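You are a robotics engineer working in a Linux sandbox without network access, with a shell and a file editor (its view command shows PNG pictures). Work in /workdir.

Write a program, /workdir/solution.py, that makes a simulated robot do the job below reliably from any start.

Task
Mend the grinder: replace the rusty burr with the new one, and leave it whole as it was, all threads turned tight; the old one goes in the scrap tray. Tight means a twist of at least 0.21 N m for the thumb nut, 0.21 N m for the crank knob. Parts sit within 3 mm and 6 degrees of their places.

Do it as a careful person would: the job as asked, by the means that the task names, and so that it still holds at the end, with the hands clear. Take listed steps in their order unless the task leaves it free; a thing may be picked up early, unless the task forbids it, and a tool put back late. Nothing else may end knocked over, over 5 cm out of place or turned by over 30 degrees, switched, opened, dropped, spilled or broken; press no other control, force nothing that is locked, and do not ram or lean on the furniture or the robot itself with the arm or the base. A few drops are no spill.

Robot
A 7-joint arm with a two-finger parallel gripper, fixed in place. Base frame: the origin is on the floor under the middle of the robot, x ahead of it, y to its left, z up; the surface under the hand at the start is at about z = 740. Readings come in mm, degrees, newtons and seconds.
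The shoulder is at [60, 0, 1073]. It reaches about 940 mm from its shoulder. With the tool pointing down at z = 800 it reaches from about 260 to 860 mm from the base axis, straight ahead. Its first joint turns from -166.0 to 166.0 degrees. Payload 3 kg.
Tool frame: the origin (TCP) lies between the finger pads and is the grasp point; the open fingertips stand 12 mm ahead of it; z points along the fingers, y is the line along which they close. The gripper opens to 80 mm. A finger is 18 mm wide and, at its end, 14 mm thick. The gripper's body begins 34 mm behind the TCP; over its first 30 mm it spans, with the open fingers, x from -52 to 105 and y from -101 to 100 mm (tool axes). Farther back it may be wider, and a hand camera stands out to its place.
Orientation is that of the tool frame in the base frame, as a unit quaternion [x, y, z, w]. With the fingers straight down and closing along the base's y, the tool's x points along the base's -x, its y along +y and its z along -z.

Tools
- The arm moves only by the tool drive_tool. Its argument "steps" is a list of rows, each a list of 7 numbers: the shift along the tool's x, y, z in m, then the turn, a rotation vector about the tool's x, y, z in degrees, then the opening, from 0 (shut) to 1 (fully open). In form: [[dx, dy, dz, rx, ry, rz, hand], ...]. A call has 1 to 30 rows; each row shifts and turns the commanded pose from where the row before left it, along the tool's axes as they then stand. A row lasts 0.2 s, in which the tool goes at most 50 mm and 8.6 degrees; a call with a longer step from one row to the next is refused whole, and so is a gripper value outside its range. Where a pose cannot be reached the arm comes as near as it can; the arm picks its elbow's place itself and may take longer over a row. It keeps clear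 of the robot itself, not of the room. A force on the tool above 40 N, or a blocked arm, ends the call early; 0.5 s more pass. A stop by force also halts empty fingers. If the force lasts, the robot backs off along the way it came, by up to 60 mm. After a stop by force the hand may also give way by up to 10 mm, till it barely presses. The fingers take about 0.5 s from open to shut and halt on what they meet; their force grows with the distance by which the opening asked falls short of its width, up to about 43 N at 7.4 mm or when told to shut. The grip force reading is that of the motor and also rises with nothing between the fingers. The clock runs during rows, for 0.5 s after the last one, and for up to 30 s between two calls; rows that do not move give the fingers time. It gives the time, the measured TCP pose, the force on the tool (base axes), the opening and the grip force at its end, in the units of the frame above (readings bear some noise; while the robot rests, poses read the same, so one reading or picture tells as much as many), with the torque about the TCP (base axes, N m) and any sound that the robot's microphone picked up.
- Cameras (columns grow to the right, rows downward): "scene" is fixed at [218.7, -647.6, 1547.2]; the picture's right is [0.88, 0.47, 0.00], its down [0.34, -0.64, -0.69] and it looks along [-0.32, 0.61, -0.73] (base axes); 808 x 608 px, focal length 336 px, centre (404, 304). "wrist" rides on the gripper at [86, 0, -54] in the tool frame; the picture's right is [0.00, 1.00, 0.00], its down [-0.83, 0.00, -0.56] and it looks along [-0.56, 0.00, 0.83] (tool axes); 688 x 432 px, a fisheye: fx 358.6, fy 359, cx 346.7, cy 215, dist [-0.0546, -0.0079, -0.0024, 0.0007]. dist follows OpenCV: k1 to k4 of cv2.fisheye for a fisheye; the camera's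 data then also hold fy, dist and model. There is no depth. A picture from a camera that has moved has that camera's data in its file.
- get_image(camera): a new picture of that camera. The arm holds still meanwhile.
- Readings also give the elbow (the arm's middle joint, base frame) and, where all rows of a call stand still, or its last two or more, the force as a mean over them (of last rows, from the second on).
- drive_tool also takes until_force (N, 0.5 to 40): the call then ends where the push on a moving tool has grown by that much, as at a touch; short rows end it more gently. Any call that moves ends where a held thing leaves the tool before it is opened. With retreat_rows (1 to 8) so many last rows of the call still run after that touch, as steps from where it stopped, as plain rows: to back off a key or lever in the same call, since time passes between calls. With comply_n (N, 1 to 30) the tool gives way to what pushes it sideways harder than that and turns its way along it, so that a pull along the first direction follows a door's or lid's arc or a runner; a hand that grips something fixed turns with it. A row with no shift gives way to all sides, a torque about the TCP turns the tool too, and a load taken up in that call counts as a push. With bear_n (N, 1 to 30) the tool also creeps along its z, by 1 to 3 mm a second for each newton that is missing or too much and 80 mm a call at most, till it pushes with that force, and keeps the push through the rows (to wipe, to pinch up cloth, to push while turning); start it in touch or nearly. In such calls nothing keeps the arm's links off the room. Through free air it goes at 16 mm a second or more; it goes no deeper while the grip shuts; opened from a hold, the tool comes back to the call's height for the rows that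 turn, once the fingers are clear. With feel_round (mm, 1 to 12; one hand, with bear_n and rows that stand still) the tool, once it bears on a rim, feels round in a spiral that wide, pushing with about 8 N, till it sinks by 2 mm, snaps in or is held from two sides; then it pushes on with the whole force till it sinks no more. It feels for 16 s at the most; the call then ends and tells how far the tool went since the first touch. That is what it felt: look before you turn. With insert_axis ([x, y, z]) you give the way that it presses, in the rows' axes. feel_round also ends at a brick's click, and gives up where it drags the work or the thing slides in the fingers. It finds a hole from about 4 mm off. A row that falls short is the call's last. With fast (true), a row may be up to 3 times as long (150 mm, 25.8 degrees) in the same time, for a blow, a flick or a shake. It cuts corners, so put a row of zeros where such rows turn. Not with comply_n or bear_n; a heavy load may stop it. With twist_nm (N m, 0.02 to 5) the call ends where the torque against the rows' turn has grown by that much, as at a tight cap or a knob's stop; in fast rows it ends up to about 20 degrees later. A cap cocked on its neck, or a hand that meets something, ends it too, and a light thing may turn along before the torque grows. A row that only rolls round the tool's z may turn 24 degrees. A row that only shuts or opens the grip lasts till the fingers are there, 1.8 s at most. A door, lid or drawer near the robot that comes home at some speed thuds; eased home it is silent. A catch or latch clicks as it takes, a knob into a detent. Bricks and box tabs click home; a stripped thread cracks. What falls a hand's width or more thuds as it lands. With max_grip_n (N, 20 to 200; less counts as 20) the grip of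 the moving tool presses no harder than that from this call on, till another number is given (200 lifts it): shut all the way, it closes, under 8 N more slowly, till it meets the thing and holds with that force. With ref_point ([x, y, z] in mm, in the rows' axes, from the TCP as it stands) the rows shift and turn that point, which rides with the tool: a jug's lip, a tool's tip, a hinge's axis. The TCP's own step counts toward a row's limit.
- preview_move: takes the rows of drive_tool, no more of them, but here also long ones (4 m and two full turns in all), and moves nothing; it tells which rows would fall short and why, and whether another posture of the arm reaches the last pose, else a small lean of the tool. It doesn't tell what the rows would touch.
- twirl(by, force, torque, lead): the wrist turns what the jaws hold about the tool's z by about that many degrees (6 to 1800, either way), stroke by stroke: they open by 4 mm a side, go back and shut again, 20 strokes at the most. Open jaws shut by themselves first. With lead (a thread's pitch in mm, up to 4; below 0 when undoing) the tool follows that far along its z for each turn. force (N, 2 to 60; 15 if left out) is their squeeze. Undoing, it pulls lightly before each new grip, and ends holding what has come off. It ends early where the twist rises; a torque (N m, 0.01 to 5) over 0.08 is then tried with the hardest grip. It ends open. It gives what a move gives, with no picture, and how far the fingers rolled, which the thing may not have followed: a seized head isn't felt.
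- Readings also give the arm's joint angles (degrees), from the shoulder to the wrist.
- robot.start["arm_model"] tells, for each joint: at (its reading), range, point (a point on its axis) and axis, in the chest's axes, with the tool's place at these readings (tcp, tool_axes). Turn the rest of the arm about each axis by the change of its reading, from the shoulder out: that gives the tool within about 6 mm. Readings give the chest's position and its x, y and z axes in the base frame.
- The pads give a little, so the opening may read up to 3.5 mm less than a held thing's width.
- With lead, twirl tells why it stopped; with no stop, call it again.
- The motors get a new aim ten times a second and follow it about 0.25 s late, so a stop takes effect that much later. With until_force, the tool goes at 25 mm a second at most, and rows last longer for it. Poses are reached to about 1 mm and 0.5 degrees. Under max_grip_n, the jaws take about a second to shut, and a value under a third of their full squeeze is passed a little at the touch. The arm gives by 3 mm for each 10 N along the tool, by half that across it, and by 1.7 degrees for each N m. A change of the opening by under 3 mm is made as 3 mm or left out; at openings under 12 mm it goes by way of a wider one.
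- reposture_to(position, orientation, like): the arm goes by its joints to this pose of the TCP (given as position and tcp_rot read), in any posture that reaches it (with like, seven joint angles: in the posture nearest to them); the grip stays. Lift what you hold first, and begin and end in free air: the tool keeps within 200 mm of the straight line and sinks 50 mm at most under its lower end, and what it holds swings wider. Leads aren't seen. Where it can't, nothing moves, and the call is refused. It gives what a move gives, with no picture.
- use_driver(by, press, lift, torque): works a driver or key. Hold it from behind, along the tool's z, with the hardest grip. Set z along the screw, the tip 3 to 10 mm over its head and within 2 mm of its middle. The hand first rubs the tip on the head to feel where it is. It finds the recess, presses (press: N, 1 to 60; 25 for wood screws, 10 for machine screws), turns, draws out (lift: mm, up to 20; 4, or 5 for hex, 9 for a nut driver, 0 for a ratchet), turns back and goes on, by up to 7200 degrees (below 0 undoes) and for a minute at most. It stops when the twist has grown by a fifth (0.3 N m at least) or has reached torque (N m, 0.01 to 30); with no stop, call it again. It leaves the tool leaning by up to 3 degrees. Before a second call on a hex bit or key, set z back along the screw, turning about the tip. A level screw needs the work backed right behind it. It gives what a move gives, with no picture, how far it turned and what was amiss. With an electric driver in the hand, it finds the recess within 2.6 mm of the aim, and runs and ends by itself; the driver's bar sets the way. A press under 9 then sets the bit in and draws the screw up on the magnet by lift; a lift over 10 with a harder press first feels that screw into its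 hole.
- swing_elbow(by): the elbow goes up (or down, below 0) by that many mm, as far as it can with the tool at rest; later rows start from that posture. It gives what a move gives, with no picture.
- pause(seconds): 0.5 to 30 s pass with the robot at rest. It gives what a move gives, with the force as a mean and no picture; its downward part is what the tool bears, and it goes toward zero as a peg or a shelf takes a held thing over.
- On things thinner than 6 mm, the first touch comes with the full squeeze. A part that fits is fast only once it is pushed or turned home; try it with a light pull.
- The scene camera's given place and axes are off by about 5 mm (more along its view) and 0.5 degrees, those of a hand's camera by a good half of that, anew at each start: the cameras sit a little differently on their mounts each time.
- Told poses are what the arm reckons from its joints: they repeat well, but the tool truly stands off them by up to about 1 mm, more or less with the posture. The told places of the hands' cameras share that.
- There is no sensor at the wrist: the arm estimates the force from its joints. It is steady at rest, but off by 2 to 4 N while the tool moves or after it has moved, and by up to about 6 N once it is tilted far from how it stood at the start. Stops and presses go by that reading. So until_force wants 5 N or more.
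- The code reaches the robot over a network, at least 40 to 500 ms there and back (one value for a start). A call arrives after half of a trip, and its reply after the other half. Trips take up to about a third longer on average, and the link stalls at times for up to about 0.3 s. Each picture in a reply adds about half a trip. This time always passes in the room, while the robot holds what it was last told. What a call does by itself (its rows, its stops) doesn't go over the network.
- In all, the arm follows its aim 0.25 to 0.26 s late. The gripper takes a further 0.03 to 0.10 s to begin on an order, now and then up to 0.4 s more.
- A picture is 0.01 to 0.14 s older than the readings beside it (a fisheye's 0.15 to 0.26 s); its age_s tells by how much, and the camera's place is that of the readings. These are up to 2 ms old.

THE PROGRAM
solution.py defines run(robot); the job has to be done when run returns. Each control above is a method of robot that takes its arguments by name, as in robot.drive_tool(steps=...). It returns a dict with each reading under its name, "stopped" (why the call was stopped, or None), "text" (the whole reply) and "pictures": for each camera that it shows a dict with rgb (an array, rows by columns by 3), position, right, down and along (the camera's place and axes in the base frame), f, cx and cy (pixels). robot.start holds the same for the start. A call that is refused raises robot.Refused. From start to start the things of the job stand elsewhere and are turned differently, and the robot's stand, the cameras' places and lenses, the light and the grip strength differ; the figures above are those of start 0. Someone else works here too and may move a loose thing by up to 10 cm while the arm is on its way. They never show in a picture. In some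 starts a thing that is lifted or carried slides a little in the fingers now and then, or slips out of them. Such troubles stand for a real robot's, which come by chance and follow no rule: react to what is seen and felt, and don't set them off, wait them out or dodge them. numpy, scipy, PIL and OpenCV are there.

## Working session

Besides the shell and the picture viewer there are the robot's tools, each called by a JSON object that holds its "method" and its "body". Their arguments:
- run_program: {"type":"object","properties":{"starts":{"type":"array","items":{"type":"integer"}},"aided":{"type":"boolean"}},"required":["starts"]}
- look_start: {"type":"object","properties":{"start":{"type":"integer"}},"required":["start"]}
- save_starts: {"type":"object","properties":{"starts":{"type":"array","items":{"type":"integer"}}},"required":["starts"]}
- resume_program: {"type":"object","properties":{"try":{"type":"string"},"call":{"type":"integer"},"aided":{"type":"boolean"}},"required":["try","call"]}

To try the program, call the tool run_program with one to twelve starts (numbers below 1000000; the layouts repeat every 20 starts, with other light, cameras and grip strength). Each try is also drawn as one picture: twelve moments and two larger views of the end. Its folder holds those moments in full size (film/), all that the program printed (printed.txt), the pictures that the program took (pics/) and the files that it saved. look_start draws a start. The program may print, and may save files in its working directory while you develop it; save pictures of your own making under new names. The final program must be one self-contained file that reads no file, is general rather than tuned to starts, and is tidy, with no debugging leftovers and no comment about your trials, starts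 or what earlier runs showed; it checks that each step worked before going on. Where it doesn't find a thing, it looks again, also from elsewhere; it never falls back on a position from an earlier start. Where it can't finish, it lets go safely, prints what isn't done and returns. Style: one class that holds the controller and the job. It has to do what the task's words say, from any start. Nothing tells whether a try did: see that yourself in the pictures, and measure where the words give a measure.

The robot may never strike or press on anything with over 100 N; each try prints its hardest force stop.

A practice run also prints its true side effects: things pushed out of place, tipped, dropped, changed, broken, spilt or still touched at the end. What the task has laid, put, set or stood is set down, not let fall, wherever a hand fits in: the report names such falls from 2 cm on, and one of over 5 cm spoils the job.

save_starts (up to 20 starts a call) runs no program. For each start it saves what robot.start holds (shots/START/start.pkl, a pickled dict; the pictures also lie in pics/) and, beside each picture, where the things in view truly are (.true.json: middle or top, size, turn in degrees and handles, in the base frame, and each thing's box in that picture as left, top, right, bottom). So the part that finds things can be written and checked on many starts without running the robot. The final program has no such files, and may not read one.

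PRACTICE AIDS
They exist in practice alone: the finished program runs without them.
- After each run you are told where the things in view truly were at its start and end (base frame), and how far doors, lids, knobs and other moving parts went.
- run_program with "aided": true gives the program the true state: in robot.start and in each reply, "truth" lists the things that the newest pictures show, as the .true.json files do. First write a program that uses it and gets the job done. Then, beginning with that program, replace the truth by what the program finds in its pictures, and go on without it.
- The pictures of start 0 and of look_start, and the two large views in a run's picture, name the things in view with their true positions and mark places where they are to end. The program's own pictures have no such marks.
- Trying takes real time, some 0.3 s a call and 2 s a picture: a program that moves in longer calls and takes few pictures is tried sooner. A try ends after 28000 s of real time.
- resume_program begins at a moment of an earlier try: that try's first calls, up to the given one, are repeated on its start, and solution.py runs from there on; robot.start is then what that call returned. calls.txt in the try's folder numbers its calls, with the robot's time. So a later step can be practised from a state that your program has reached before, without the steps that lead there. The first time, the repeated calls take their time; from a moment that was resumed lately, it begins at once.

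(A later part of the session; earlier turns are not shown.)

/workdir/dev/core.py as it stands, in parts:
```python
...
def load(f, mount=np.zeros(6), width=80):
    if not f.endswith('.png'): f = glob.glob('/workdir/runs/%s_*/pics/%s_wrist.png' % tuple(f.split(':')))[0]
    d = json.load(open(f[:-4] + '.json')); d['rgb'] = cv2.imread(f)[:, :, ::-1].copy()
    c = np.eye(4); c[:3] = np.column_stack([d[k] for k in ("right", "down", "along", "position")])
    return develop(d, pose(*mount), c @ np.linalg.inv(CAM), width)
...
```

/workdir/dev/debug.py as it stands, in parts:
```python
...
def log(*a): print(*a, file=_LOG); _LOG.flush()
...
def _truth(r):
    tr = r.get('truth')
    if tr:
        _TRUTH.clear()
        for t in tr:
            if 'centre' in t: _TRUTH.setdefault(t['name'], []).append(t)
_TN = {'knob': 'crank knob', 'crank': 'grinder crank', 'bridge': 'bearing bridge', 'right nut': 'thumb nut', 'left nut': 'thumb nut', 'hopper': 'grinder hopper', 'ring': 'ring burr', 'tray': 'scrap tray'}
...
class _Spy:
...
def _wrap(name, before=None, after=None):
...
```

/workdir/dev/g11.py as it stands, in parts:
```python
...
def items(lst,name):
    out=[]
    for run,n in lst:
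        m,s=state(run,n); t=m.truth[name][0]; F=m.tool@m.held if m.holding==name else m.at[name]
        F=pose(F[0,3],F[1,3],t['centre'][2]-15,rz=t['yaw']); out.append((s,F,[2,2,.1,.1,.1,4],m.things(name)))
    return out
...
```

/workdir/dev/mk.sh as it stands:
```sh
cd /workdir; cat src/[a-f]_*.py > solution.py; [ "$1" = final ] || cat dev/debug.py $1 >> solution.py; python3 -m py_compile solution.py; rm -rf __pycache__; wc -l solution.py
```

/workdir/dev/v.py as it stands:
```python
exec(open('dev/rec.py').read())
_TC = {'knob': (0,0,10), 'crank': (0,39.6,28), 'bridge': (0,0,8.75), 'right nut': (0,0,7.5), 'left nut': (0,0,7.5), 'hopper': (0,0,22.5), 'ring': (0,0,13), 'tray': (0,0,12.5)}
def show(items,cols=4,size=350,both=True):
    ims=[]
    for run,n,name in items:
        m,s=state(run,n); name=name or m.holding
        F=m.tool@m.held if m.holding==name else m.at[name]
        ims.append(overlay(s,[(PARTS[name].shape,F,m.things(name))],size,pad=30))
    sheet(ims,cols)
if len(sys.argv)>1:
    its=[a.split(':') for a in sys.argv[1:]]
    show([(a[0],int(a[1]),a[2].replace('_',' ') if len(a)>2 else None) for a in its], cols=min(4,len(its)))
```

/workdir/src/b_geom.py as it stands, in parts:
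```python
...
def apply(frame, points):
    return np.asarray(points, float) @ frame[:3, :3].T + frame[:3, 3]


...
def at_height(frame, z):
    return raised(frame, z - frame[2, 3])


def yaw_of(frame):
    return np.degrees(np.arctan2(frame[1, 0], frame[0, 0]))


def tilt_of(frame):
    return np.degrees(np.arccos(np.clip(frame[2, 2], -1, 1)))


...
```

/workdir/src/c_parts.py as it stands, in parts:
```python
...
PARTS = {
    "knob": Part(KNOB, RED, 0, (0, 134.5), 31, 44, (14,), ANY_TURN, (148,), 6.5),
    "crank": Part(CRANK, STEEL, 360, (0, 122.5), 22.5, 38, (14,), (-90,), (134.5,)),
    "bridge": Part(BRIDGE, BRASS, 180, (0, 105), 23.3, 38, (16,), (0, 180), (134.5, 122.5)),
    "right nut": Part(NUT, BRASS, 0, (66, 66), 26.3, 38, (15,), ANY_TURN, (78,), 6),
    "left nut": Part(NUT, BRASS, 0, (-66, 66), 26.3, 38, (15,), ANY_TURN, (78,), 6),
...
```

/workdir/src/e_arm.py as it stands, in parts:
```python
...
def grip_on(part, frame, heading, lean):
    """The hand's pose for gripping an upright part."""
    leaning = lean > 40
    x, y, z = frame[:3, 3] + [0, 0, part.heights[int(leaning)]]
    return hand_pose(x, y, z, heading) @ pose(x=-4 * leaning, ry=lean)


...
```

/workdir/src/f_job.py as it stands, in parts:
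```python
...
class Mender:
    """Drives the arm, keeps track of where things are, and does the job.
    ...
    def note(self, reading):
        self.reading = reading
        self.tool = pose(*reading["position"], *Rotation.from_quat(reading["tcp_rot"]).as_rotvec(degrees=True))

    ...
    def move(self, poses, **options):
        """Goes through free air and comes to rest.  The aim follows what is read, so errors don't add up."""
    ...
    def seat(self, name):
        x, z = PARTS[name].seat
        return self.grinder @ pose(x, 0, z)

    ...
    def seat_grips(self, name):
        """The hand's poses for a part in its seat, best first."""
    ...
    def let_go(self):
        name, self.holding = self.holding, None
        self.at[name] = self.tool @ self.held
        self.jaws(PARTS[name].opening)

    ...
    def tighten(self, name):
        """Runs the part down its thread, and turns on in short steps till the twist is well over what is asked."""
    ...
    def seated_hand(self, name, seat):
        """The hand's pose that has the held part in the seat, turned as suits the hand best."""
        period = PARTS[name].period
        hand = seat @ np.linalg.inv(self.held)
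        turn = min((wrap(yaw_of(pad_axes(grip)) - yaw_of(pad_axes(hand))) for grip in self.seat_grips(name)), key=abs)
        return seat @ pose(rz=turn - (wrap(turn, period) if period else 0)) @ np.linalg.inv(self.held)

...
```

View /workdir/dev/a.png

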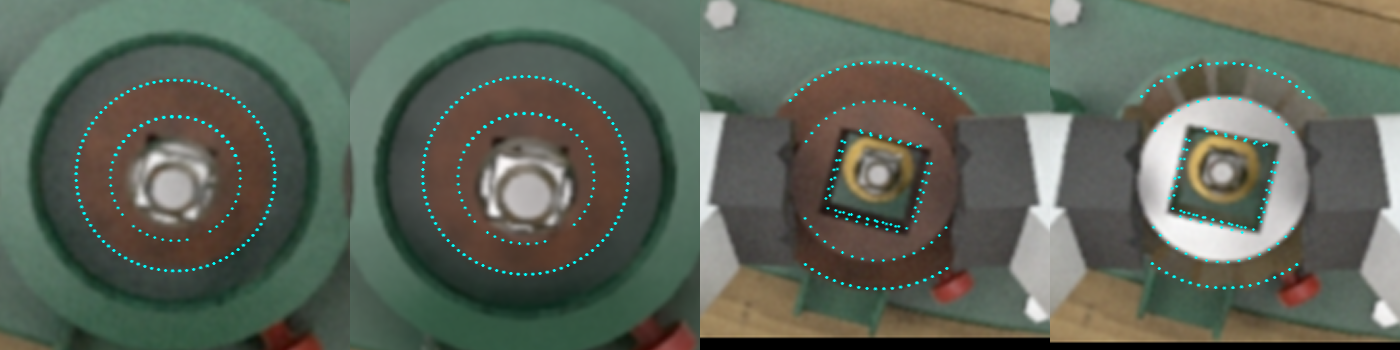

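{"method": "run_program", "body": {"starts": [0,5,13,2,6,7], "aided": true}}

```text
start 0: the program ran to its end; ended at 1972 s after 784 calls; force stops 1, the hardest at 40 N; side effects: none; picture: runs/018_start0/film.png
truly, at the start (base frame, mm): new burr middle [660.0, 313.0, 755.0], turned -158.0 degrees; ring burr middle [550.0, 409.0, 787.0], turned -45.0 degrees; grinder hopper middle [550.0, 409.0, 822.0], turned -45.0 degrees; bearing bridge middle [550.0, 409.0, 854.0], turned -45.0 degrees; grinder crank middle [578.0, 437.0, 890.0], turned -45.0 degrees; thumb nut middle [503.0, 455.0, 814.0], turned -45.0 degrees; thumb nut middle [597.0, 362.0, 814.0], turned -45.0 degrees; crank knob middle [550.0, 409.0, 884.0], turned -45.0 degrees; scrap tray top [424.0, 678.0, 744.0], turned -153.0 degrees; scrap tray middle [424.0, 678.0, 752.0], turned -63.0 degrees
truly, at the end (base frame, mm): ring burr middle [550.0, 410.0, 788.0], turned -45.0 degrees; grinder hopper middle [549.0, 410.0, 823.0], turned -45.0 degrees; bearing bridge middle [353.0, 465.0, 749.0], turned -27.0 degrees; grinder crank middle [609.0, 187.0, 768.0], turned -128.0 degrees; thumb nut middle [503.0, 456.0, 813.0], turned 166.0 degrees; thumb nut middle [597.0, 362.0, 817.0], turned -53.0 degrees; crank knob middle [453.0, 277.0, 750.0], turned -45.0 degrees; rusty burr middle [267.0, 380.0, 755.0], turned -8.0 degrees; scrap tray top [424.0, 678.0, 744.0], turned -153.0 degrees; leaflet middle [829.0, 509.0, 873.0], turned -51.0 degrees; scrap tray middle [424.0, 678.0, 752.0], turned -63.0 degrees
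Trouble: the right nut is not where it was.
Trouble: the right nut does not sit right.
Trouble: the right nut does not sit right.
Trouble: the right nut does not sit right.
Trouble: the right nut does not sit right.
Trouble: the right nut does not sit right.
name)
    ~~~~~~~~~~~~^^^^^^^^^^^^^^^^^^^
  File "solution.py", line 1125, in persist
    raise RuntimeError(f"the {name} could not be dealt with")
RuntimeError: the right nut could not be dealt with

start 5: the program ran to its end; ended at 963 s after 369 calls; force stops 0; side effects: none; picture: runs/018_start5/film.png
truly, at the start (base frame, mm): new burr middle [392.0, -187.0, 755.0], turned 34.0 degrees; ring burr middle [578.0, -100.0, 787.0], turned -90.0 degrees; grinder hopper middle [578.0, -100.0, 822.0], turned -90.0 degrees; bearing bridge middle [578.0, -100.0, 854.0], turned -90.0 degrees; grinder crank middle [617.0, -100.0, 890.0], turned -90.0 degrees; thumb nut middle [578.0, -34.0, 814.0], turned -90.0 degrees; thumb nut middle [578.0, -166.0, 814.0], turned -90.0 degrees; crank knob middle [578.0, -100.0, 884.0], turned -90.0 degrees; scrap tray top [552.0, 211.0, 744.0], turned -167.0 degrees; scrap tray middle [552.0, 211.0, 752.0], turned -77.0 degrees
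truly, at the end (base frame, mm): new burr middle [578.0, -100.0, 793.0], turned -91.0 degrees; ring burr middle [438.0, 19.0, 753.0], turned -43.0 degrees; grinder hopper middle [457.0, -341.0, 762.0], turned -104.0 degrees; bearing bridge middle [438.0, -80.0, 749.0], turned 168.0 degrees; grinder crank middle [676.0, 71.0, 768.0], turned -73.0 degrees; thumb nut middle [538.0, 60.0, 747.0], turned -31.0 degrees; thumb nut middle [698.0, -260.0, 747.0], turned -71.0 degrees; crank knob middle [559.0, -280.0, 750.0], turned -108.0 degrees; rusty burr middle [638.0, -361.0, 755.0], turned -96.0 degrees; scrap tray top [552.0, 211.0, 744.0], turned -167.0 degrees; leaflet middle [869.0, 39.0, 873.0], turned -93.0 degrees; scrap tray middle [552.0, 211.0, 752.0], turned -77.0 degrees
Trouble: the new burr does not sit right.
Trouble: the new burr does not sit right.
Trouble: the new burr slid in the fingers.
Trouble: the new burr slipped out of the fingers.
Trouble: the new burr slid in the fingers.
Trouble: the new burr does not sit right.
 name)
    ~~~~~~~~~~~~^^^^^^^^^^^^^^^^^^^
  File "solution.py", line 1125, in persist
    raise RuntimeError(f"the {name} could not be dealt with")
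RuntimeError: the new burr could not be dealt with

start 13: the program ran to its end; ended at 615 s after 234 calls; force stops 0; side effects: none; picture: runs/018_start13/film.png
truly, at the start (base frame, mm): new burr middle [231.0, 820.0, 755.0], turned 149.0 degrees; ring burr middle [200.0, 678.0, 787.0], turned 0.0 degrees; grinder hopper middle [200.0, 678.0, 822.0], turned 0.0 degrees; bearing bridge middle [200.0, 678.0, 854.0], turned 0.0 degrees; grinder crank middle [200.0, 717.0, 890.0], turned 0.0 degrees; thumb nut middle [134.0, 678.0, 814.0], turned 0.0 degrees; thumb nut middle [266.0, 678.0, 814.0], turned 0.0 degrees; crank knob middle [200.0, 678.0, 884.0], turned 0.0 degrees; rusty burr middle [200.0, 678.0, 793.0], turned 0.0 degrees; scrap tray top [-3.0, 724.0, 744.0], turned -51.0 degrees
truly, at the end (base frame, mm): new burr middle [231.0, 820.0, 755.0], turned 149.0 degrees; ring burr middle [41.0, 458.0, 753.0], turned 29.0 degrees; grinder hopper middle [301.0, 438.0, 762.0], turned -3.0 degrees; bearing bridge middle [340.0, 538.0, 749.0], turned -16.0 degrees; grinder crank middle [88.0, 562.0, 768.0], turned 54.0 degrees; thumb nut middle [-40.0, 538.0, 747.0], turned 93.0 degrees; thumb nut middle [381.0, 639.0, 747.0], turned 13.0 degrees; crank knob middle [221.0, 518.0, 750.0], turned -5.0 degrees; rusty burr middle [380.0, 758.0, 755.0], turned 4.0 degrees; scrap tray top [-3.0, 724.0, 744.0], turned -51.0 degrees; scrap tray middle [-3.0, 724.0, 752.0], turned 39.0 degrees; leaflet middle [186.0, 1022.0, 873.0], turned 1.0 degrees
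Trouble: the hand has no room to grip the new burr.
Trouble: the hand has no room to grip the new burr.
Trouble: the hand has no room to grip the new burr.
Trouble: the hand has no room to grip the new burr.
Trouble: the hand has no room to grip the new burr.
Trouble: the hand has no room to grip the new burr.
 name)
    ~~~~~~~~~~~~^^^^^^^^^^^^^^^^^^^
  File "solution.py", line 1125, in persist
    raise RuntimeError(f"the {name} could not be dealt with")
RuntimeError: the new burr could not be dealt with

start 2: the program ran to its end; ended at 854 s after 372 calls; force stops 0; side effects: cm cone is still touched; picture: runs/018_start2/film.png
truly, at the start (base frame, mm): new burr middle [521.0, 293.0, 755.0], turned -129.0 degrees; ring burr middle [515.0, 444.0, 787.0], turned -45.0 degrees; grinder hopper middle [515.0, 444.0, 822.0], turned -45.0 degrees; bearing bridge middle [515.0, 444.0, 854.0], turned -45.0 degrees; grinder crank middle [543.0, 472.0, 890.0], turned -45.0 degrees; thumb nut middle [468.0, 491.0, 814.0], turned -45.0 degrees; thumb nut middle [561.0, 397.0, 814.0], turned -45.0 degrees; crank knob middle [515.0, 444.0, 884.0], turned -45.0 degrees; scrap tray top [349.0, 577.0, 744.0], turned -152.0 degrees; scrap tray middle [349.0, 577.0, 752.0], turned -62.0 degrees
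truly, at the end (base frame, mm): new burr middle [516.0, 444.0, 881.0], turned -135.0 degrees; ring burr middle [685.0, 190.0, 753.0], turned -12.0 degrees; grinder hopper middle [204.0, 473.0, 762.0], turned -1.0 degrees; bearing bridge middle [331.0, 402.0, 749.0], turned -33.0 degrees; grinder crank middle [677.0, 307.0, 768.0], turned -63.0 degrees; thumb nut middle [429.0, 218.0, 747.0], turned -9.0 degrees; thumb nut middle [574.0, 189.0, 747.0], turned -39.0 degrees; crank knob middle [400.0, 329.0, 750.0], turned -45.0 degrees; rusty burr middle [332.0, 260.0, 755.0], turned -10.0 degrees; scrap tray top [349.0, 577.0, 744.0], turned -152.0 degrees; leaflet middle [723.0, 571.0, 873.0], turned -51.0 degrees; scrap tray middle [349.0, 577.0, 752.0], turned -62.0 degrees
Trouble: the new burr does not sit right.
Trouble: the new burr slid in the fingers.
Trouble: the new burr is not where it was.
Trouble: the new burr slid in the fingers.
Trouble: the new burr does not sit right.
Trouble: the new burr slid in the fingers.
 name)
    ~~~~~~~~~~~~^^^^^^^^^^^^^^^^^^^
  File "solution.py", line 1125, in persist
    raise RuntimeError(f"the {name} could not be dealt with")
RuntimeError: the new burr could not be dealt with

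start 6: the program ran to its end; ended at 623 s after 230 calls; force stops 0; side effects: none; picture: runs/018_start6/film.png
truly, at the start (base frame, mm): new burr middle [715.0, 515.0, 755.0], turned -6.0 degrees; ring burr middle [585.0, 444.0, 787.0], turned -45.0 degrees; grinder hopper middle [585.0, 444.0, 822.0], turned -45.0 degrees; bearing bridge middle [585.0, 444.0, 854.0], turned -45.0 degrees; grinder crank middle [613.0, 472.0, 890.0], turned -45.0 degrees; thumb nut middle [539.0, 491.0, 814.0], turned -45.0 degrees; thumb nut middle [632.0, 398.0, 814.0], turned -45.0 degrees; crank knob middle [585.0, 444.0, 884.0], turned -45.0 degrees; scrap tray top [332.0, 605.0, 744.0], turned -144.0 degrees; scrap tray middle [332.0, 605.0, 752.0], turned -54.0 degrees
truly, at the end (base frame, mm): new burr middle [715.0, 515.0, 755.0], turned -6.0 degrees; ring burr middle [317.0, 402.0, 753.0], turned -13.0 degrees; grinder hopper middle [487.0, 204.0, 762.0], turned -45.0 degrees; bearing bridge middle [585.0, 246.0, 749.0], turned -60.0 degrees; grinder crank middle [418.0, 440.0, 768.0], turned 17.0 degrees; thumb nut middle [512.0, 578.0, 747.0], turned 104.0 degrees; thumb nut middle [685.0, 289.0, 747.0], turned -31.0 degrees; crank knob middle [486.0, 317.0, 750.0], turned -48.0 degrees; rusty burr middle [770.0, 374.0, 755.0], turned -39.0 degrees; scrap tray top [332.0, 605.0, 744.0], turned -144.0 degrees; leaflet middle [733.0, 749.0, 873.0], turned -43.0 degrees; scrap tray middle [332.0, 605.0, 752.0], turned -54.0 degrees
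Trouble: the left nut slipped out of the fingers.
Trouble: the hand has no room to grip the new burr.
Trouble: the hand has no room to grip the new burr.
Trouble: the hand has no room to grip the new burr.
Trouble: the hand has no room to grip the new burr.
Trouble: the hand has no room to grip the new burr.
Trouble: the hand has no room to grip the new burr.
 name)
    ~~~~~~~~~~~~^^^^^^^^^^^^^^^^^^^
  File "solution.py", line 1125, in persist
    raise RuntimeError(f"the {name} could not be dealt with")
RuntimeError: the new burr could not be dealt with

start 7: the program ran to its end; ended at 1137 s after 436 calls; force stops 0; side effects: none; picture: runs/018_start7/film.png
truly, at the start (base frame, mm): new burr middle [425.0, 260.0, 755.0], turned 108.0 degrees; ring burr middle [550.0, 409.0, 787.0], turned -45.0 degrees; grinder hopper middle [550.0, 409.0, 822.0], turned -45.0 degrees; bearing bridge middle [550.0, 409.0, 854.0], turned -45.0 degrees; grinder crank middle [578.0, 437.0, 890.0], turned -45.0 degrees; thumb nut middle [503.0, 455.0, 814.0], turned -45.0 degrees; thumb nut middle [597.0, 362.0, 814.0], turned -45.0 degrees; crank knob middle [550.0, 409.0, 884.0], turned -45.0 degrees; scrap tray top [304.0, 481.0, 744.0], turned -168.0 degrees
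truly, at the end (base frame, mm): new burr middle [550.0, 408.0, 793.0], turned 46.0 degrees; ring burr middle [551.0, 408.0, 787.0], turned -44.0 degrees; grinder hopper middle [551.0, 408.0, 822.0], turned -45.0 degrees; bearing bridge middle [678.0, 282.0, 749.0], turned -60.0 degrees; grinder crank middle [470.0, 599.0, 768.0], turned -29.0 degrees; thumb nut middle [605.0, 548.0, 747.0], turned 68.0 degrees; thumb nut middle [437.0, 350.0, 747.0], turned -160.0 degrees; crank knob middle [578.0, 210.0, 750.0], turned -64.0 degrees; rusty burr middle [481.0, 167.0, 755.0], turned -48.0 degrees; scrap tray top [304.0, 481.0, 744.0], turned -168.0 degrees; leaflet middle [822.0, 624.0, 873.0], turned -45.0 degrees; scrap tray middle [304.0, 481.0, 752.0], turned -78.0 degrees
Trouble: the new burr does not sit right.
Trouble: the hand was stopped on its way.
Trouble: the new burr does not sit right.
Trouble: the left nut is not where it was.
Trouble: the hand fell short of its goal.
Trouble: the hand fell short of its goal.
Trouble: the hand fell short of its goal.
Trouble: the hand fell short of its goal.
Trouble: the hand fell short of its goal.
 name)
    ~~~~~~~~~~~~^^^^^^^^^^^^^^^^^^^
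  File "solution.py", line 1125, in persist
    raise RuntimeError(f"the {name} could not be dealt with")
RuntimeError: the left nut could not be dealt with
```

```bash
cd /workdir && sed -n '/put_on/,$p' runs/018_start0/log.txt | cut -c1-260 | head -95
```

```text
== put_on ('new burr',) #214 t=570 cpu=28
== take_off ('new burr',) #214 t=570 cpu=28
  #216 confirm new burr True [0.68 0.74 0.74 0.72 0.66 0.74] [145.  11.  -0.] ERR [-0.7  0.3 -0.3] yaw 18.4/-158.0 tilt 0.0/0
  #219 confirm new burr True [0.59 0.64 0.64 0.64 0.59 0.5 ] [145.  11.   0.] ERR [-0.7  0.3 -0.2] yaw 24.0/-158.0 tilt 0.0/0
  #221 closed 23.1 43.3 [677.  27. 774. 101.  55.] [ 9. 64.  9. 70. 42. 79. 46.]
  #223 hold [0.73 0.01] [0.53 0.59] 0.6 w 23.1 ERR [-0.1  0.1 -0.7] yaw -47.3/133.0 tilt 0.3/0
  #225 hold [0.4 0. ] [0.55 0.63] 0.63 w 23.1 ERR [-0.8 -0.3  0.2] yaw -44.1/135.0 tilt 0.1/0
  #227 press -0.1 [0.48 0.2 ] [-1.5, -1.6, -1.0] foot 119.4
  #229 press 0.4 [ 0.18 -0.1 ] [-1.3, -2.9, -0.3] foot 99.4
  #231 press 0.6 [ 0.28 -0.2 ] [-2.1, -3.0, -2.7] foot 65.6
  #233 press 0.4 [-0.32  0.  ] [-1.2, -1.1, -1.9] foot 44.9
  #234 press 0.4 [-0.22 -0.2 ] [-1.6, -1.7, -0.2] foot 41.4
  #235 press 2.0 [-0.02 -0.2 ] [-3.2, -1.2, 5.0] foot 38.0
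  #238 confirm new burr True [0.52 0.52 0.53 0.54 0.53 0.54] [-0.  1. 40.] ERR [-0.5  0.9  2. ] yaw -40.5/135.0 tilt 0.1/0
== put_on ('ring',) #238 t=613 cpu=31
== take_off ('ring',) #238 t=613 cpu=31
  #240 confirm ring True [0.87 0.87] [-300.  -59.    1.] ERR [-0.7  0.4  0.2] yaw -2.3/-2.0 tilt 0.0/0
  #243 confirm ring True [0.89 0.88] [-300.  -59.    1.] ERR [-0.6  0.4  0.5] yaw -2.3/-2.0 tilt 0.0/0
  #245 closed 56.9 42.4 [621.  68. 770.  35.  55.] [ 37.  44.  27. 114. 119.  25.  15.]
  #247 hold [0.49 0.  ] [0.86 0.87] 0.87 w 56.9 ERR [-0.7 -0.1 -0.4] yaw -44.7/-44.0 tilt 0.2/0
  #249 hold [0.54 0.  ] [0.74 0.75] 0.75 w 56.9 ERR [-0.9 -0.1  0.6] yaw -44.7/-44.0 tilt 0.2/0
  #251 press -0.3 [0.17 0.78] [-2.4, -1.7, -0.7] foot 40.7
  #252 press 0.2 [-0.63  0.48] [0.1, -2.9, -3.0] foot 37.2
  #253 press 2.3 [-0.33  0.78] [-2.3, -1.8, 3.8] foot 34.3
  #256 confirm ring True [0.91 0.91] [-1.  1. 34.] ERR [-0.2 -0.2 -0.1] yaw -45.0/-45.0 tilt 0.6/0
== put_on ('hopper',) #256 t=646 cpu=32
== take_off ('hopper',) #256 t=646 cpu=32
  #258 confirm hopper True [0.82 0.82] [ 120. -220.    1.] ERR [-0.9  0.7  0.9] yaw -28.2/-28.0 tilt 0.0/0
  #261 confirm hopper True [0.81 0.78] [ 120. -220.    1.] ERR [-0.7  0.6  1.1] yaw -28.1/-28.0 tilt 0.0/0
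  #263 closed 55.6 43.3 [448.  21. 782.  55.  55.] [  2.  24.   6. 143. 101.  49.  15.]
  #265 hold [0.09 0.  ] [0.76 0.77] 0.77 w 55.6 ERR [-0.1  0.5  0.3] yaw -44.8/-45.0 tilt 0.1/0
  #267 hold [0.09 0.  ] [0.69 0.71] 0.71 w 55.6 ERR [-0.1 -0.   0.4] yaw -44.8/-45.0 tilt 0.4/0
  #269 press -0.3 [ 0.23 -0.04] [-0.1, -1.5, -2.9] foot 74.7
  #270 press 0.0 [-0.07  0.06] [-1.7, -1.5, -2.5] foot 63.0
  #271 press 3.0 [0.03 0.36] [1.2, -1.5, 3.2] foot 61.0
  #274 confirm hopper True [0.7 0.7] [-0.  1. 61.] ERR [-0.3  0.5  1.5] yaw -45.0/-45.0 tilt 0.4/0
== put_on ('left nut',) #274 t=677 cpu=35
== take_off ('left nut',) #274 t=677 cpu=35
  #278 confirm left nut True [0.57 0.57] [-160.    1.    1.] ERR [-0.2 -0.8  0.9] yaw -5.6/81.0 tilt 0.0/0
  #281 confirm left nut True [0.6  0.58] [-160.    1.    1.] ERR [-0.3 -0.7  0.9] yaw -5.6/81.0 tilt 0.0/0
  #283 STOPPED stopped in row 1: the force on the tool passed its limit at 40 N (the readings are from after the stop); the commanded pose is now the measured one [0.4, 0.4, -0.4] 25.2 [437.5, 522.8, 755.3]
  #283 closed 25.2 43.0 [645.  54. 755. 316.  -0.] [  26.   50.   30.  101.  -37.   39. -113.]
  #286 hold [0.2 0. ] [0.67 0.67] 0.68 w 25.2 ERR [-0.3  0.3  0.3] yaw 119.8/-157.0 tilt 0.2/0
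  #288 hold [0.29 0.  ] [0.64 0.67] 0.67 w 25.2 ERR [-0.7 -0.4  0.7] yaw 119.7/-157.0 tilt 0.3/0
  #290 press 0.1 [-0.17 -0.3 ] [-1.6, -2.2, -0.5] foot 75.1
  #291 press 2.6 [-0.07  0.1 ] [-1.9, -3.3, 3.4] foot 72.6
  twists left nut 0.07 0.06 0.17 -0.04 0.08 0.02 -0.03 -0.15 0.16 -0.09 0.06 -0.16 -0.12 0.05 -0.09 0.07 -0.05 -0.01 0.02 0.04 0.02 0.02 -0.16 0.00 0.03 0.03 -0.12 -0.03 -0.06 0.14 -0.05 0.05 -0.19 0.06 -0.05 -0.13 -0.18 -0.18 0.09 0.06 -0.04 -0.10 0.05 -0.06 
  #362 confirm left nut True [0.83 0.83] [-67.   1.  66.] ERR [-0.5 -0.1  1.2] yaw -45.0/140.0 tilt 0.4/1
== put_on ('right nut',) #362 t=880 cpu=36
== take_off ('right nut',) #362 t=880 cpu=36
  #364 confirm right nut True [0.54 0.54] [ -79. -158.   -1.] ERR [-0.2 -0.4 -0.5] yaw 15.0/-8.0 tilt 0.0/0
  #367 confirm right nut False [0.47 0.37] [ -79. -158.   -1.] ERR [-0.2 -0.4 -0.5] yaw 15.0/-8.0 tilt 0.0/0
!! Trouble: the right nut is not where it was.
== recover ('right nut',) #367 t=889 cpu=36
== hunt ('right nut',) #368 t=890 cpu=36
  spot right nut True [0.86 0.43] ERR [-0.4 -0.7  0.2] yaw 2.9/-8.0 tilt 0.0/0
== put_on ('right nut',) #370 t=896 cpu=37
== take_off ('right nut',) #370 t=896 cpu=37
  #372 confirm right nut True [0.67 0.67] [ -79. -159.   -0.] ERR [-0.6 -0.2  0.2] yaw 2.9/-8.0 tilt 0.0/0
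  #375 confirm right nut True [0.67 0.64] [ -79. -159.    0.] ERR [-0.5 -0.2  0.4] yaw 2.9/-8.0 tilt 0.0/0
  #377 closed 26.5 42.5 [477.  48. 755. 180.  -0.] [ 58.  28.  -8. 139.  16.  14. -12.]
  #379 hold [0.85 0.  ] [0.75 0.75] 0.76 w 26.5 ERR [-0.4 -0.1 -0.5] yaw 90.2/79.0 tilt 0.1/0
  #381 hold [0.4 0. ] [0.74 0.75] 0.75 w 26.5 ERR [-0.8 -0.6 -0.5] yaw 90.2/79.0 tilt 0.1/0
  #383 press 0.4 [-0.24  0.33] [-3.2, 0.6, 0.6] foot 75.4
  #384 press 2.3 [0.16 0.13] [-2.9, -2.0, 5.1] foot 72.3
  twists right nut 0.05 0.01 0.03 -0.10 0.11 -0.14 -0.10 -0.05 0.04 -0.19 0.45 0.17 0.09 0.04 0.00 0.13 0.09 0.25 0.64 0.49 0.21 0.19 0.42 0.25 0.56 0.46 -0.04 | w [25.4, 27.1, 26.9, 25.6, 27.3, 26.9, 37.8]
  #415 confirm right nut True [0.82 0.82] [65.  0. 69.] ERR [-1.2 -0.  -0.8] yaw -45.0/83.0 tilt 0.3/0
!! Trouble: the right nut does not sit right.
== recover ('right nut',) #415 t=1014 cpu=38
  on_grinder right nut True [0.87 0.87] [66. -0. 69.] ERR [-0.9 -0.7 -0.9] yaw -45.0/83.0 tilt 1.2/0
== put_on ('right nut',) #420 t=1024 cpu=38
== take_off ('right nut',) #420 t=1024 cpu=38
  #439 press -2.2 [0.4 1.4] [2.6, 3.5, -4.9] 
  #440 press 0.8 [0.4 1.4] [1.2, 2.5, -0.5] 
  #442 press -2.1 [0.6 1.3] [2.8, 5.1, -2.6] 
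  #443 press 0.9 [0.6 1.3] [0.5, 3.7, 3.2] 
  #445 press -0.5 [0.3 0.6] [1.4, 2.5, -0.7] 
  #446 press 0.0 [-0.1  0.4] [-1.4, -0.6, -1.0] 
  #449 hold [0.98 0.  ] [0.64 0.72] 0.72 w 25.2 ERR [ 0.4 -0.2  0.5] yaw 1.2/115.0 tilt 1.1/0
  #451 hold [0.32 0.  ] [0.59 0.7 ] 0.71 w 25.2 ERR [0.4 0.2 0.5] yaw 15.0/129.0 tilt 0.0/1
  #453 press 3.2 [0.34 0.12] [-2.2, -3.1, 8.0] foot 1.2
  #456 confirm right nut True [0.6 0.6] [ -80. -160.    1.] ERR [-0.3 -0.2  1.4] yaw 15.0/129.0 tilt 0.0/0
  #458 confirm right nut True [0.47 0.47] [ -80. -160.    1.] ERR [-0.5 -0.4  1.3] yaw 15.0/129.0 tilt 0.0/0
  #461 confirm right nut True [0.6  0.67] [ -80. -160.    1.] ERR [-0.5 -0.3  1.2] yaw 15.0/129.0 tilt 0.0/0
  #463 closed 25.2 43.1 [475.  48. 756. 327.   0.] [  38.   27.    7.  139.  -14.   14. -137.]
  #465 hold [0.33 0.  ] [0.72 0.73] 0.73 w 25.2 ERR [-0.6 -0.3  0.2] yaw -45.0/69.0 tilt 0.2/0
  #467 hold [0.36 0.  ] [0.7  0.73] 0.73 w 25.2 ERR [-0.7 -0.3  0.2] yaw -45.0/69.0 tilt 0.2/0
  #469 press -0.3 [ 0.25 -0.04] [0.3, -0.1, 1.0] foot 74.7
  #470 press 2.9 [-0.55  0.26] [-2.0, -2.7, 5.8] foot 72.9
  twists right nut -0.02 -0.08 0.05 0.04 0.07 -0.11 0.01 0.03 -0.13 0.06 0.14 0.33 -0.16 0.10 0.14 0.28 0.30 0.13 -0.08 0.33 0.20 0.38 0.25 0.40 0.24 0.48 0.08 0.36 0.71 0.18 0.47 0.05 | w [27.1, 25.6, 27.1, 25.4, 26.9, 27.1, 38.0]
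  #506 confirm right nut True [0.84 0.84] [67.  0. 71.] ERR [-0.5 -0.9  0.8] yaw -45.0/68.0 tilt 0.2/0
!! Trouble: the right nut does not sit right.
== recover ('right nut',) #506 t=1251 cpu=41
  on_grinder right nut True [0.87 0.86] [67.  0. 68.] ERR [-0.4 -0.6 -1.3] yaw -45.0/68.0 tilt 1.0/0
== put_on ('right nut',) #511 t=1262 cpu=41
```

```bash
cd /workdir && sed -n '/put_on/,$p' runs/018_start5/log.txt | grep -v 'press\|== take_off' | cut -c1-200 | head -60; echo; sed -n '/put_on/,$p' runs/018_start7/log.txt | grep -B3 '!!' | cut -c1-250 | head -50
```

```text
== put_on ('new burr',) #216 t=625 cpu=29
  #218 confirm new burr True [0.61 0.66 0.69 0.69 0.61 0.69] [  87. -186.   -0.] ERR [-0.1 -0.2 -0.2] yaw 34.3/34.0 tilt 0.0/0
  #221 confirm new burr True [0.54 0.59 0.6  0.59 0.54 0.48] [  87. -186.    0.] ERR [-0.2 -0.1 -0.1] yaw 33.8/34.0 tilt 0.0/0
  #223 closed 23.0 41.8 [379. -30. 774.  73.  55.] [ 15.  47. -59. 147. 101.  92.  12.]
  #225 hold [0.26 0.  ] [0.55 0.55] 0.66 w 23.0 ERR [-0.5 -0.7  0.1] yaw -0.1/0.0 tilt 0.4/0
  #227 hold [0.25 0.  ] [0.56 0.56] 0.62 w 23.0 ERR [ 0.1  0.  -0.3] yaw -0.1/0.0 tilt 0.3/0
  #240 confirm new burr True [0.58 0.63 0.63 0.65 0.63 0.65] [ 0. -0. 38.] ERR [-0.1 -0.5  0. ] yaw -79.0/0.0 tilt 0.3/0
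!! Trouble: the new burr does not sit right.
== recover ('new burr',) #240 t=673 cpu=32
  on_grinder new burr True [0.79 0.78 0.79 0.78] [ 1. -0. 38.] ERR [-0.4 -1.   0.2] yaw -87.6/0.0 tilt 0.4/0
== put_on ('new burr',) #246 t=692 cpu=33
  #251 closed 23.0 41.9 [524. -11. 812.  23.  55.] [ 57.  52. -63. 143. 149.  64.  52.]
  #254 hold [1.   0.01] [0.54 0.54] 0.65 w 23.0 ERR [-0.3 -0.4  0.5] yaw -89.7/0.0 tilt 0.5/0
  #256 hold [0.14 0.  ] [0.5  0.53] 0.55 w 23.0 ERR [-0.1  0.1 -0.1] yaw -91.7/-2.0 tilt 0.3/0
  #261 confirm new burr True [0.63 0.72 0.73 0.73 0.63 0.73] [  80. -141.    0.] ERR [-0.1 -0.3  0.1] yaw -92.9/-2.0 tilt 0.0/0
  #263 confirm new burr True [0.65 0.71 0.73 0.71 0.63 0.73] [  80. -141.    0.] ERR [-0.  -0.6  0.1] yaw -92.6/-2.0 tilt 0.0/0
  #266 confirm new burr True [0.57 0.62 0.64 0.64 0.58 0.53] [  80. -141.    0.] ERR [ 0.  -0.3  0.1] yaw -93.1/-2.0 tilt 0.0/0
  #268 closed 23.0 41.9 [415. -26. 775.  32.  55.] [ 34.  43. -57. 157. 144.  76.  32.]
  #270 hold [0.42 0.  ] [0.53 0.58] 0.62 w 23.0 ERR [0.3 0.3 0. ] yaw -89.5/1.0 tilt 0.2/0
  #272 hold [0.25 0.  ] [0.57 0.56] 0.56 w 23.0 ERR [-0.1 -0.1  0.5] yaw -89.5/1.0 tilt 0.2/0
  #285 confirm new burr True [0.63 0.64 0.58 0.58 0.61 0.64] [ 0. -0. 39.] ERR [-0.2 -0.7  0.6] yaw -99.9/0.0 tilt 0.3/0
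!! Trouble: the new burr does not sit right.
== recover ('new burr',) #285 t=773 cpu=37
  on_grinder new burr True [0.79 0.79 0.78 0.78] [ 1. -0. 38.] ERR [-0.4 -1.  -0.4] yaw -91.3/0.0 tilt 0.5/0
== put_on ('new burr',) #291 t=791 cpu=38
  #296 closed 23.0 42.3 [524. -11. 812.  19.  55.] [ 54.  47. -60. 143. 151.  58.  49.]
  #299 hold [0.35 0.  ] [0.53 0.54] 0.64 w 23.0 ERR [-0.2 -0.2 -0.8] yaw -90.8/0.0 tilt 0.6/0
  #301 hold [0.21 0.01] [0.52 0.56] 0.56 w 23.0 ERR [ 0.  -0.1 -0.2] yaw -88.7/1.0 tilt 0.2/0
  #306 confirm new burr True [0.65 0.73 0.72 0.68 0.63 0.73] [  79. -140.   -0.] ERR [-0.4  0.2 -0.6] yaw -91.5/1.0 tilt 0.0/0
  #308 confirm new burr True [0.64 0.72 0.75 0.7  0.64 0.75] [  79. -140.   -0.] ERR [-0.4 -0.  -0.6] yaw -88.2/1.0 tilt 0.0/0
  #311 confirm new burr True [0.59 0.63 0.64 0.62 0.56 0.52] [  79. -140.   -0.] ERR [-0.3  0.1 -0.5] yaw -88.0/1.0 tilt 0.0/0
  #313 closed 23.0 41.3 [415. -26. 774.  36.  55.] [ 26.  39. -54. 155. 137.  74.  26.]
  #315 hold [ 7.18 14.04] [0.53 0.53] 0.66 w 23.0 ERR [-3.4 -1.2  1.1] yaw -90.3/0.0 tilt 14.0/0
!! Trouble: the new burr slid in the fingers.
== recover ('new burr',) #315 t=844 cpu=42
  #318 hold [0.22 0.19] [0.66 0.67] 0.67 w 23.0 ERR [-3.4 -1.1  1.1] yaw -91.1/0.0 tilt 14.0/0
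  #320 hold [0.36 0.  ] [0.5  0.54] 0.59 w 23.0 ERR [-3.4 -0.3 -0. ] yaw -91.1/-1.0 tilt 0.1/14
  #321 STOPPED stopped in row 4: the held thing left the tool; the commanded pose is now the measured one [0.9, -1.2, 3.3] 0.0 [433.9, -180.7, 782.3]
!! Trouble: the new burr slipped out of the fingers.
== recover ('new burr',) #321 t=857 cpu=43
== hunt ('new burr',) #322 t=858 cpu=43
  spot new burr True [0.78 0.77 0.42 0.4  0.36 0.35] ERR [-0.4 -0.7 -0.1] yaw 82.5/-6.0 tilt 0.0/0
== put_on ('new burr',) #325 t=870 cpu=44
  #328 confirm new burr True [0.66 0.73 0.74 0.75 0.65 0.75] [  80. -132.    0.] ERR [-0.7 -0.4 -0.1] yaw 88.8/-6.0 tilt 0.0/0
  #331 confirm new burr True [0.63 0.66 0.64 0.62 0.56 0.53] [  80. -132.    0.] ERR [-0.7 -0.4 -0.1] yaw 83.7/-6.0 tilt 0.0/0
  #333 closed 23.0 41.7 [427. -26. 774. 119.  55.] [  92.  -50. -134.  124.    3.   60.   43.]
  #335 hold [ 7.7  14.79] [0.5  0.56] 0.65 w 23.0 ERR [-4.1 -0.8  1.3] yaw 2.5/-89.0 tilt 15.1/0
!! Trouble: the new burr slid in the fingers.
== recover ('new burr',) #335 t=897 cpu=46
  #338 hold [0.02 0.01] [0.65 0.65] 0.65 w 23.0 ERR [-4.1 -0.8  1.4] yaw 2.5/-89.0 tilt 15.1/0
  #340 hold [ 7.42 14.02] [0.43 0.47] 0.58 w 23.0 ERR [-0.3  0.3  0.8] yaw 2.0/-89.0 tilt 14.1/15
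  #345 confirm new burr True [0.75 0.75 0.74 0.74 0.74 0.75] [  80. -140.    1.] ERR [0.2 0.8 0.7] yaw -0.5/-89.0 tilt 0.0/0
== put_on ('new burr',) #345 t=917 cpu=48
  #347 confirm new burr True [0.67 0.75 0.74 0.73 0.67 0.75] [  80. -140.    1.] ERR [-0.   0.5  0.7] yaw -1.4/-89.0 tilt 0.0/0
  #350 confirm new burr True [0.6  0.66 0.66 0.67 0.62 0.55] [  80. -140.    1.] ERR [-0.1  0.5  0.7] yaw 0.7/-89.0 tilt 0.0/0
  #352 closed 23.0 42.0 [415. -26. 774.  36.  55.] [  83.  -40. -128.  147.  131.   26.  -18.]
  #354 hold [0.26 0.  ] [0.51 0.57] 0.61 w 23.0 ERR [-0.5 -0.1  0.4] yaw 0.8/-90.0 tilt 0.2/0
  #356 hold [0.57 0.  ] [0.55 0.58] 0.58 w 23.0 ERR [-0.1  0.5  0.3] yaw 0.8/-91.0 tilt 0.1/0
  #369 confirm new burr True [0.54 0.58 0.55 0.63 0.56 0.63] [-0. -0. 38.] ERR [-0.5  0.  -0. ] yaw -81.0/-91.0 tilt 0.4/0
!! Trouble: the new burr does not sit right.

  #250 press 0.6 [-0.25  0.79] [-1.4, 4.3, -0.3] foot 41.6
  #251 press 3.0 [-0.25  0.69] [-2.5, 2.8, 6.8] foot 39.0
  #254 confirm new burr True [0.68 0.65 0.65 0.64 0.72 0.72] [-0.  0. 38.] ERR [ 0.1 -1.5  0.4] yaw -21.4/47.0 tilt 0.3/0
!! Trouble: the new burr does not sit right.
--
  #290 press -0.3 [-0.35  0.35] [0.2, 1.5, -0.8] foot 98.7
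  #292 press 0.5 [-0.25  0.15] [-0.7, 3.8, -1.3] foot 65.5
  #293 STOPPED stopped in row 4: the force on the tool changed by as much as was asked; the commanded pose now lies on the row's line, as far along as the tool got [-1.2, 2.3, -1.9] 23.1 [549.2, 404.0, 836.6]
!! Trouble: the hand was stopped on its way.
--
  #323 press -0.0 [-0.57  0.75] [-1.8, 4.4, -0.3] foot 41.0
  #324 press 2.4 [-0.37  1.05] [-4.1, 3.5, 5.4] foot 38.4
  #327 confirm new burr True [0.66 0.65 0.65 0.67 0.67 0.67] [-0.  0. 39.] ERR [ 0.3 -1.3  1. ] yaw -34.7/45.0 tilt 0.3/0
!! Trouble: the new burr does not sit right.
--
== take_off ('left nut',) #408 t=1064 cpu=52
  #412 confirm left nut True [0.66 0.66] [-60. 138.  -1.] ERR [-0.2 -0.7 -0.2] yaw 45.4/68.0 tilt 0.0/0
  #415 confirm left nut False [0.48 0.23] [-60. 138.  -1.] ERR [-0.2 -0.7 -0.2] yaw 45.4/68.0 tilt 0.0/0
!! Trouble: the left nut is not where it was.
--
  spot left nut True [0.64 0.35] ERR [ 0.4 -1.8  1. ] yaw 0.8/68.0 tilt 0.0/0
== put_on ('left nut',) #419 t=1099 cpu=53
== take_off ('left nut',) #419 t=1099 cpu=53
!! Trouble: the hand fell short of its goal.
--
  spot left nut True [0.67 0.15] ERR [ 0.1 -1.9  1. ] yaw 0.8/68.0 tilt 0.0/0
== put_on ('left nut',) #423 t=1107 cpu=53
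== take_off ('left nut',) #423 t=1107 cpu=53
!! Trouble: the hand fell short of its goal.
--
  spot left nut True [0.68 0.43 0.36] ERR [ 0.  -1.8  1. ] yaw 0.9/68.0 tilt 0.0/0
== put_on ('left nut',) #427 t=1116 cpu=54
== take_off ('left nut',) #427 t=1116 cpu=54
!! Trouble: the hand fell short of its goal.
--
  spot left nut True [0.65] ERR [-0.1 -1.8  1. ] yaw -0.1/68.0 tilt 0.0/0
== put_on ('left nut',) #431 t=1124 cpu=54
== take_off ('left nut',) #431 t=1124 cpu=54
!! Trouble: the hand fell short of its goal.
--
  spot left nut True [0.72] ERR [ 0.4 -2.   1. ] yaw -5.8/68.0 tilt 0.0/0
== put_on ('left nut',) #435 t=1133 cpu=54
== take_off ('left nut',) #435 t=1133 cpu=54
!! Trouble: the hand fell short of its goal.
--
    raise RuntimeError(f"the {name} could not be dealt with")
RuntimeError: the left nut could not be dealt with

!!  name)
```

```bash
cd /workdir && sed -n '292,300p;386,415p' runs/018_start0/calls.txt | awk '{printf "%s:%s ", $1,$2}'; echo; grep 'twists left' runs/018_start0/log.txt | cut -c250-; python3 dev/v.py 18.0:364:right_nut 18.0:367:right_nut 18.0:278:left_nut 18.0:381 18.0:415:right_nut 18.0:362:left_nut 18.0:274:hopper 18.0:238:new_burr
```

```text
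292:715.9 293:717.1 294:720.1 295:723.9 296:727.3 297:731.1 298:734.9 299:738.7 300:742.5 386:922.1 387:925.3 388:929.5 389:933.7 390:937.9 391:941.7 392:945.5 393:949.5 394:953.3 395:957.1 396:960.8 397:964.6 398:969.2 399:973.0 400:976.8 401:980.4 402:984.2 403:988.0 404:991.8 405:996.0 406:999.7 407:1003.1 408:1004.1 409:1005.2 410:1008.6 411:1009.6 412:1010.6 413:1011.8 414:1013.7 415:1013.8 
0.05 -0.06 0.04 0.05 -0.09 0.09 -0.08 0.01 -0.07 -0.01 0.01 0.39 0.18 0.39 0.29 0.35 0.09 0.33 0.52 0.09 0.54 0.37 0.13 0.51 0.07 | w [26.2, 26.9, 25.8, 25.8, 27.1, 25.4, 38.2]
```

View /workdir/dev/a.png

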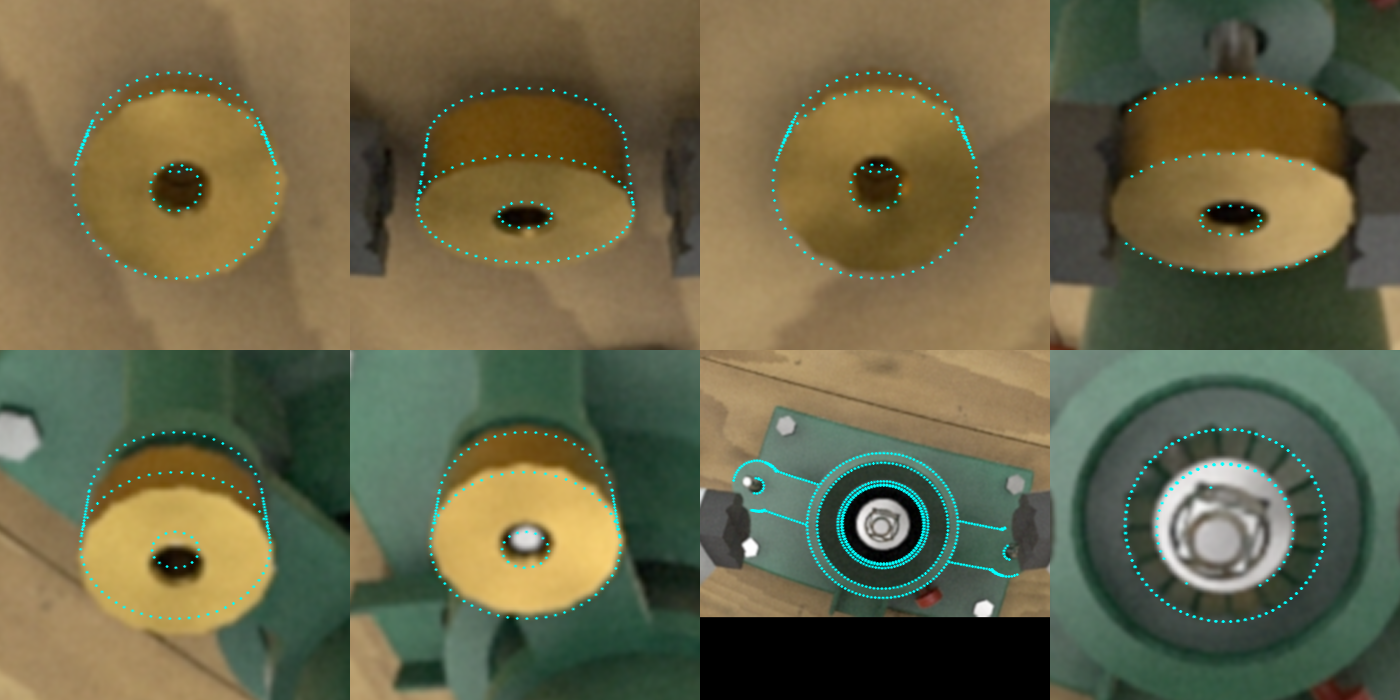

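```bash
cd /workdir && grep -A1 'twists right' runs/018_start0/log.txt | cut -c1-330 | tail -9; cat > dev/resume.py <<'E'

def resumed(robot, run, n):
    R = pickle.load(open('/workdir/runs/%s/rec.pkl' % run, 'rb')); r = [x for x in R['rec'] if x['n'] <= n][-1]
    m = Mender.__new__(Mender); m.robot = _Spy(robot); m.robot.n = n; m.note(robot.start); _truth(robot.start)
    m.__dict__.update(aim=m.tool, mount=r['mount'], at=dict(r['at']), grinder=r['grinder'], holding=r['holding'], held=r['held'], bare=R['bare'], backdrop=R['backdrop'], bench_hue=R['hue'], shoulder=R['shoulder'])
    m.opening = 0 if m.holding else robot.start['width']
    m.mounted = {k for k, F in m.at.items() if k != 'tray' and np.linalg.norm((F - m.seat(k))[:2, 3]) < 10}
    return m
def tr(m, name):
    ts = _TRUTH.get(_TN.get(name, name), [])
    if not ts: return None
    t = min(ts, key=lambda t: np.linalg.norm(m.seat(name)[:3, 3] - t['centre'])); return apply(np.linalg.inv(m.grinder), t['centre']).round(1), t['yaw'], t['tilt']
E
cat > /tmp/x.py <<'E'
def run(robot):
    m = resumed(robot, '018_start0', 384); name = 'right nut'; part = PARTS[name]
    home = m.seated_hand(name, m.seat(name))
    def after(s, r, ag, *a):
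        rd = s.reading; s.robot.get_image(camera='wrist')
        log(apply(np.linalg.inv(s.grinder), s.tool[:3, 3]).round(1), 'tilt %.1f' % (180 - tilt_of(s.tool)), rd['contact_force'], rd['wrist_torque'], rd['width'], np.round(rd['joint angles']), tr(s, name), tr(s, 'hopper'))
    _wrap('drive', None, after)
    m.let_go(); m.at[name] = at_height(home @ m.held, m.at[name][2, 3])
    m.move([grip_on(part, m.at[name], yaw_of(m.seat_grips(name)[0]), 0)])
    m.tighten(name)
E
sh dev/mk.sh "dev/resume.py /tmp/x.py"
```

```text
--
  twists right nut -0.03 -0.22 -0.15 0.05 -0.19 -0.22 -0.14 -0.06 -0.06 0.00 0.15 -0.05 -0.22 -0.03 0.20 0.12 0.12 0.20 0.32 0.27 0.21 0.25 0.30 0.10 -0.23 0.26 0.54 0.09 0.27 0.38 0.08 0.19 0.69 0.31 0.31 0.30 0.33 0.24 0.22 0.47 0.30 0.69 -0.16 | w [25.8, 26.7, 25.0, 25.4, 26.9, 28.1, 38.0]
  #606 confirm right nut True [0.81 0.81] [65.  0. 69.] ERR [-1.3  0.3 -0.7] yaw -45.0/-4.0 tilt 0.3/0
--
  twists right nut -0.08 -0.11 -0.12 -0.13 0.00 -0.07 0.03 0.09 -0.03 -0.04 0.06 0.27 0.27 0.28 -0.02 0.37 0.34 0.47 0.16 0.16 0.31 0.21 0.32 0.35 0.41 0.09 0.60 -0.07 0.18 1.09 -0.03 | w [25.4, 27.1, 26.9, 25.4, 27.3, 26.5, 38.2]
  #691 confirm right nut True [0.81 0.81] [66.  0. 70.] ERR [-0.7 -0.5  0.2] yaw -45.0/-32.0 tilt 0.4/0
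--
  twists right nut 0.01 -0.02 -0.11 0.02 -0.10 0.00 0.10 -0.06 -0.15 0.01 -0.10 0.18 -0.14 -0.13 -0.12 0.16 0.06 0.31 0.33 0.23 0.22 0.21 0.24 0.03 0.42 0.15 0.12 0.25 0.12 -0.13 0.23 0.45 0.25 0.49 0.20 0.51 0.67 -0.04 | w [25.6, 27.1, 28.3, 25.6, 27.3, 28.8, 37.8]
  #784 confirm right nut True [0.84 0.84] [65.  1. 69.] ERR [-1.   0.3 -0.6] yaw -45.0/-53.0 tilt 0.4/0
1229 solution.py
```

{"method": "resume_program", "body": {"try": "018_start0", "call": 384, "aided": true}}

```text
start 0: the program crashed; ended at 1004 s after 42 calls; force stops 1, the hardest at 40 N; side effects: cm hopper is still touched; cm nut1 is still touched; picture: runs/019_start0/film.png
truly, at the start (base frame, mm): new burr middle [660.0, 313.0, 755.0], turned -158.0 degrees; ring burr middle [550.0, 409.0, 787.0], turned -45.0 degrees; grinder hopper middle [550.0, 409.0, 822.0], turned -45.0 degrees; bearing bridge middle [550.0, 409.0, 854.0], turned -45.0 degrees; grinder crank middle [578.0, 437.0, 890.0], turned -45.0 degrees; thumb nut middle [503.0, 455.0, 814.0], turned -45.0 degrees; thumb nut middle [597.0, 362.0, 814.0], turned -45.0 degrees; crank knob middle [550.0, 409.0, 884.0], turned -45.0 degrees; scrap tray top [424.0, 678.0, 744.0], turned -153.0 degrees; scrap tray middle [424.0, 678.0, 752.0], turned -63.0 degrees
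truly, at the end (base frame, mm): ring burr middle [550.0, 410.0, 788.0], turned -45.0 degrees; grinder hopper middle [549.0, 409.0, 823.0], turned -45.0 degrees; bearing bridge middle [353.0, 465.0, 749.0], turned -27.0 degrees; grinder crank middle [609.0, 187.0, 768.0], turned -128.0 degrees; thumb nut middle [503.0, 456.0, 813.0], turned 151.0 degrees; thumb nut middle [597.0, 362.0, 817.0], turned 85.0 degrees; crank knob middle [453.0, 277.0, 750.0], turned -45.0 degrees; rusty burr middle [267.0, 380.0, 755.0], turned -8.0 degrees; scrap tray top [424.0, 678.0, 744.0], turned -153.0 degrees; leaflet middle [829.0, 509.0, 873.0], turned -51.0 degrees; scrap tray middle [424.0, 678.0, 752.0], turned -63.0 degrees
Traceback (most recent call last):
  File "solution.py", line 1229, in run
    m.tighten(name)
    ~~~~~~~~~^^^^^^
  File "solution.py", line 1182, in g
    n = len(_AG); r = f(self, *a, **k)
                      ~^^^^^^^^^^^^^^^
  File "solution.py", line 983, in tighten
    raise RuntimeError(f"the fingers missed the {name}")
RuntimeError: the fingers missed the right nut
```

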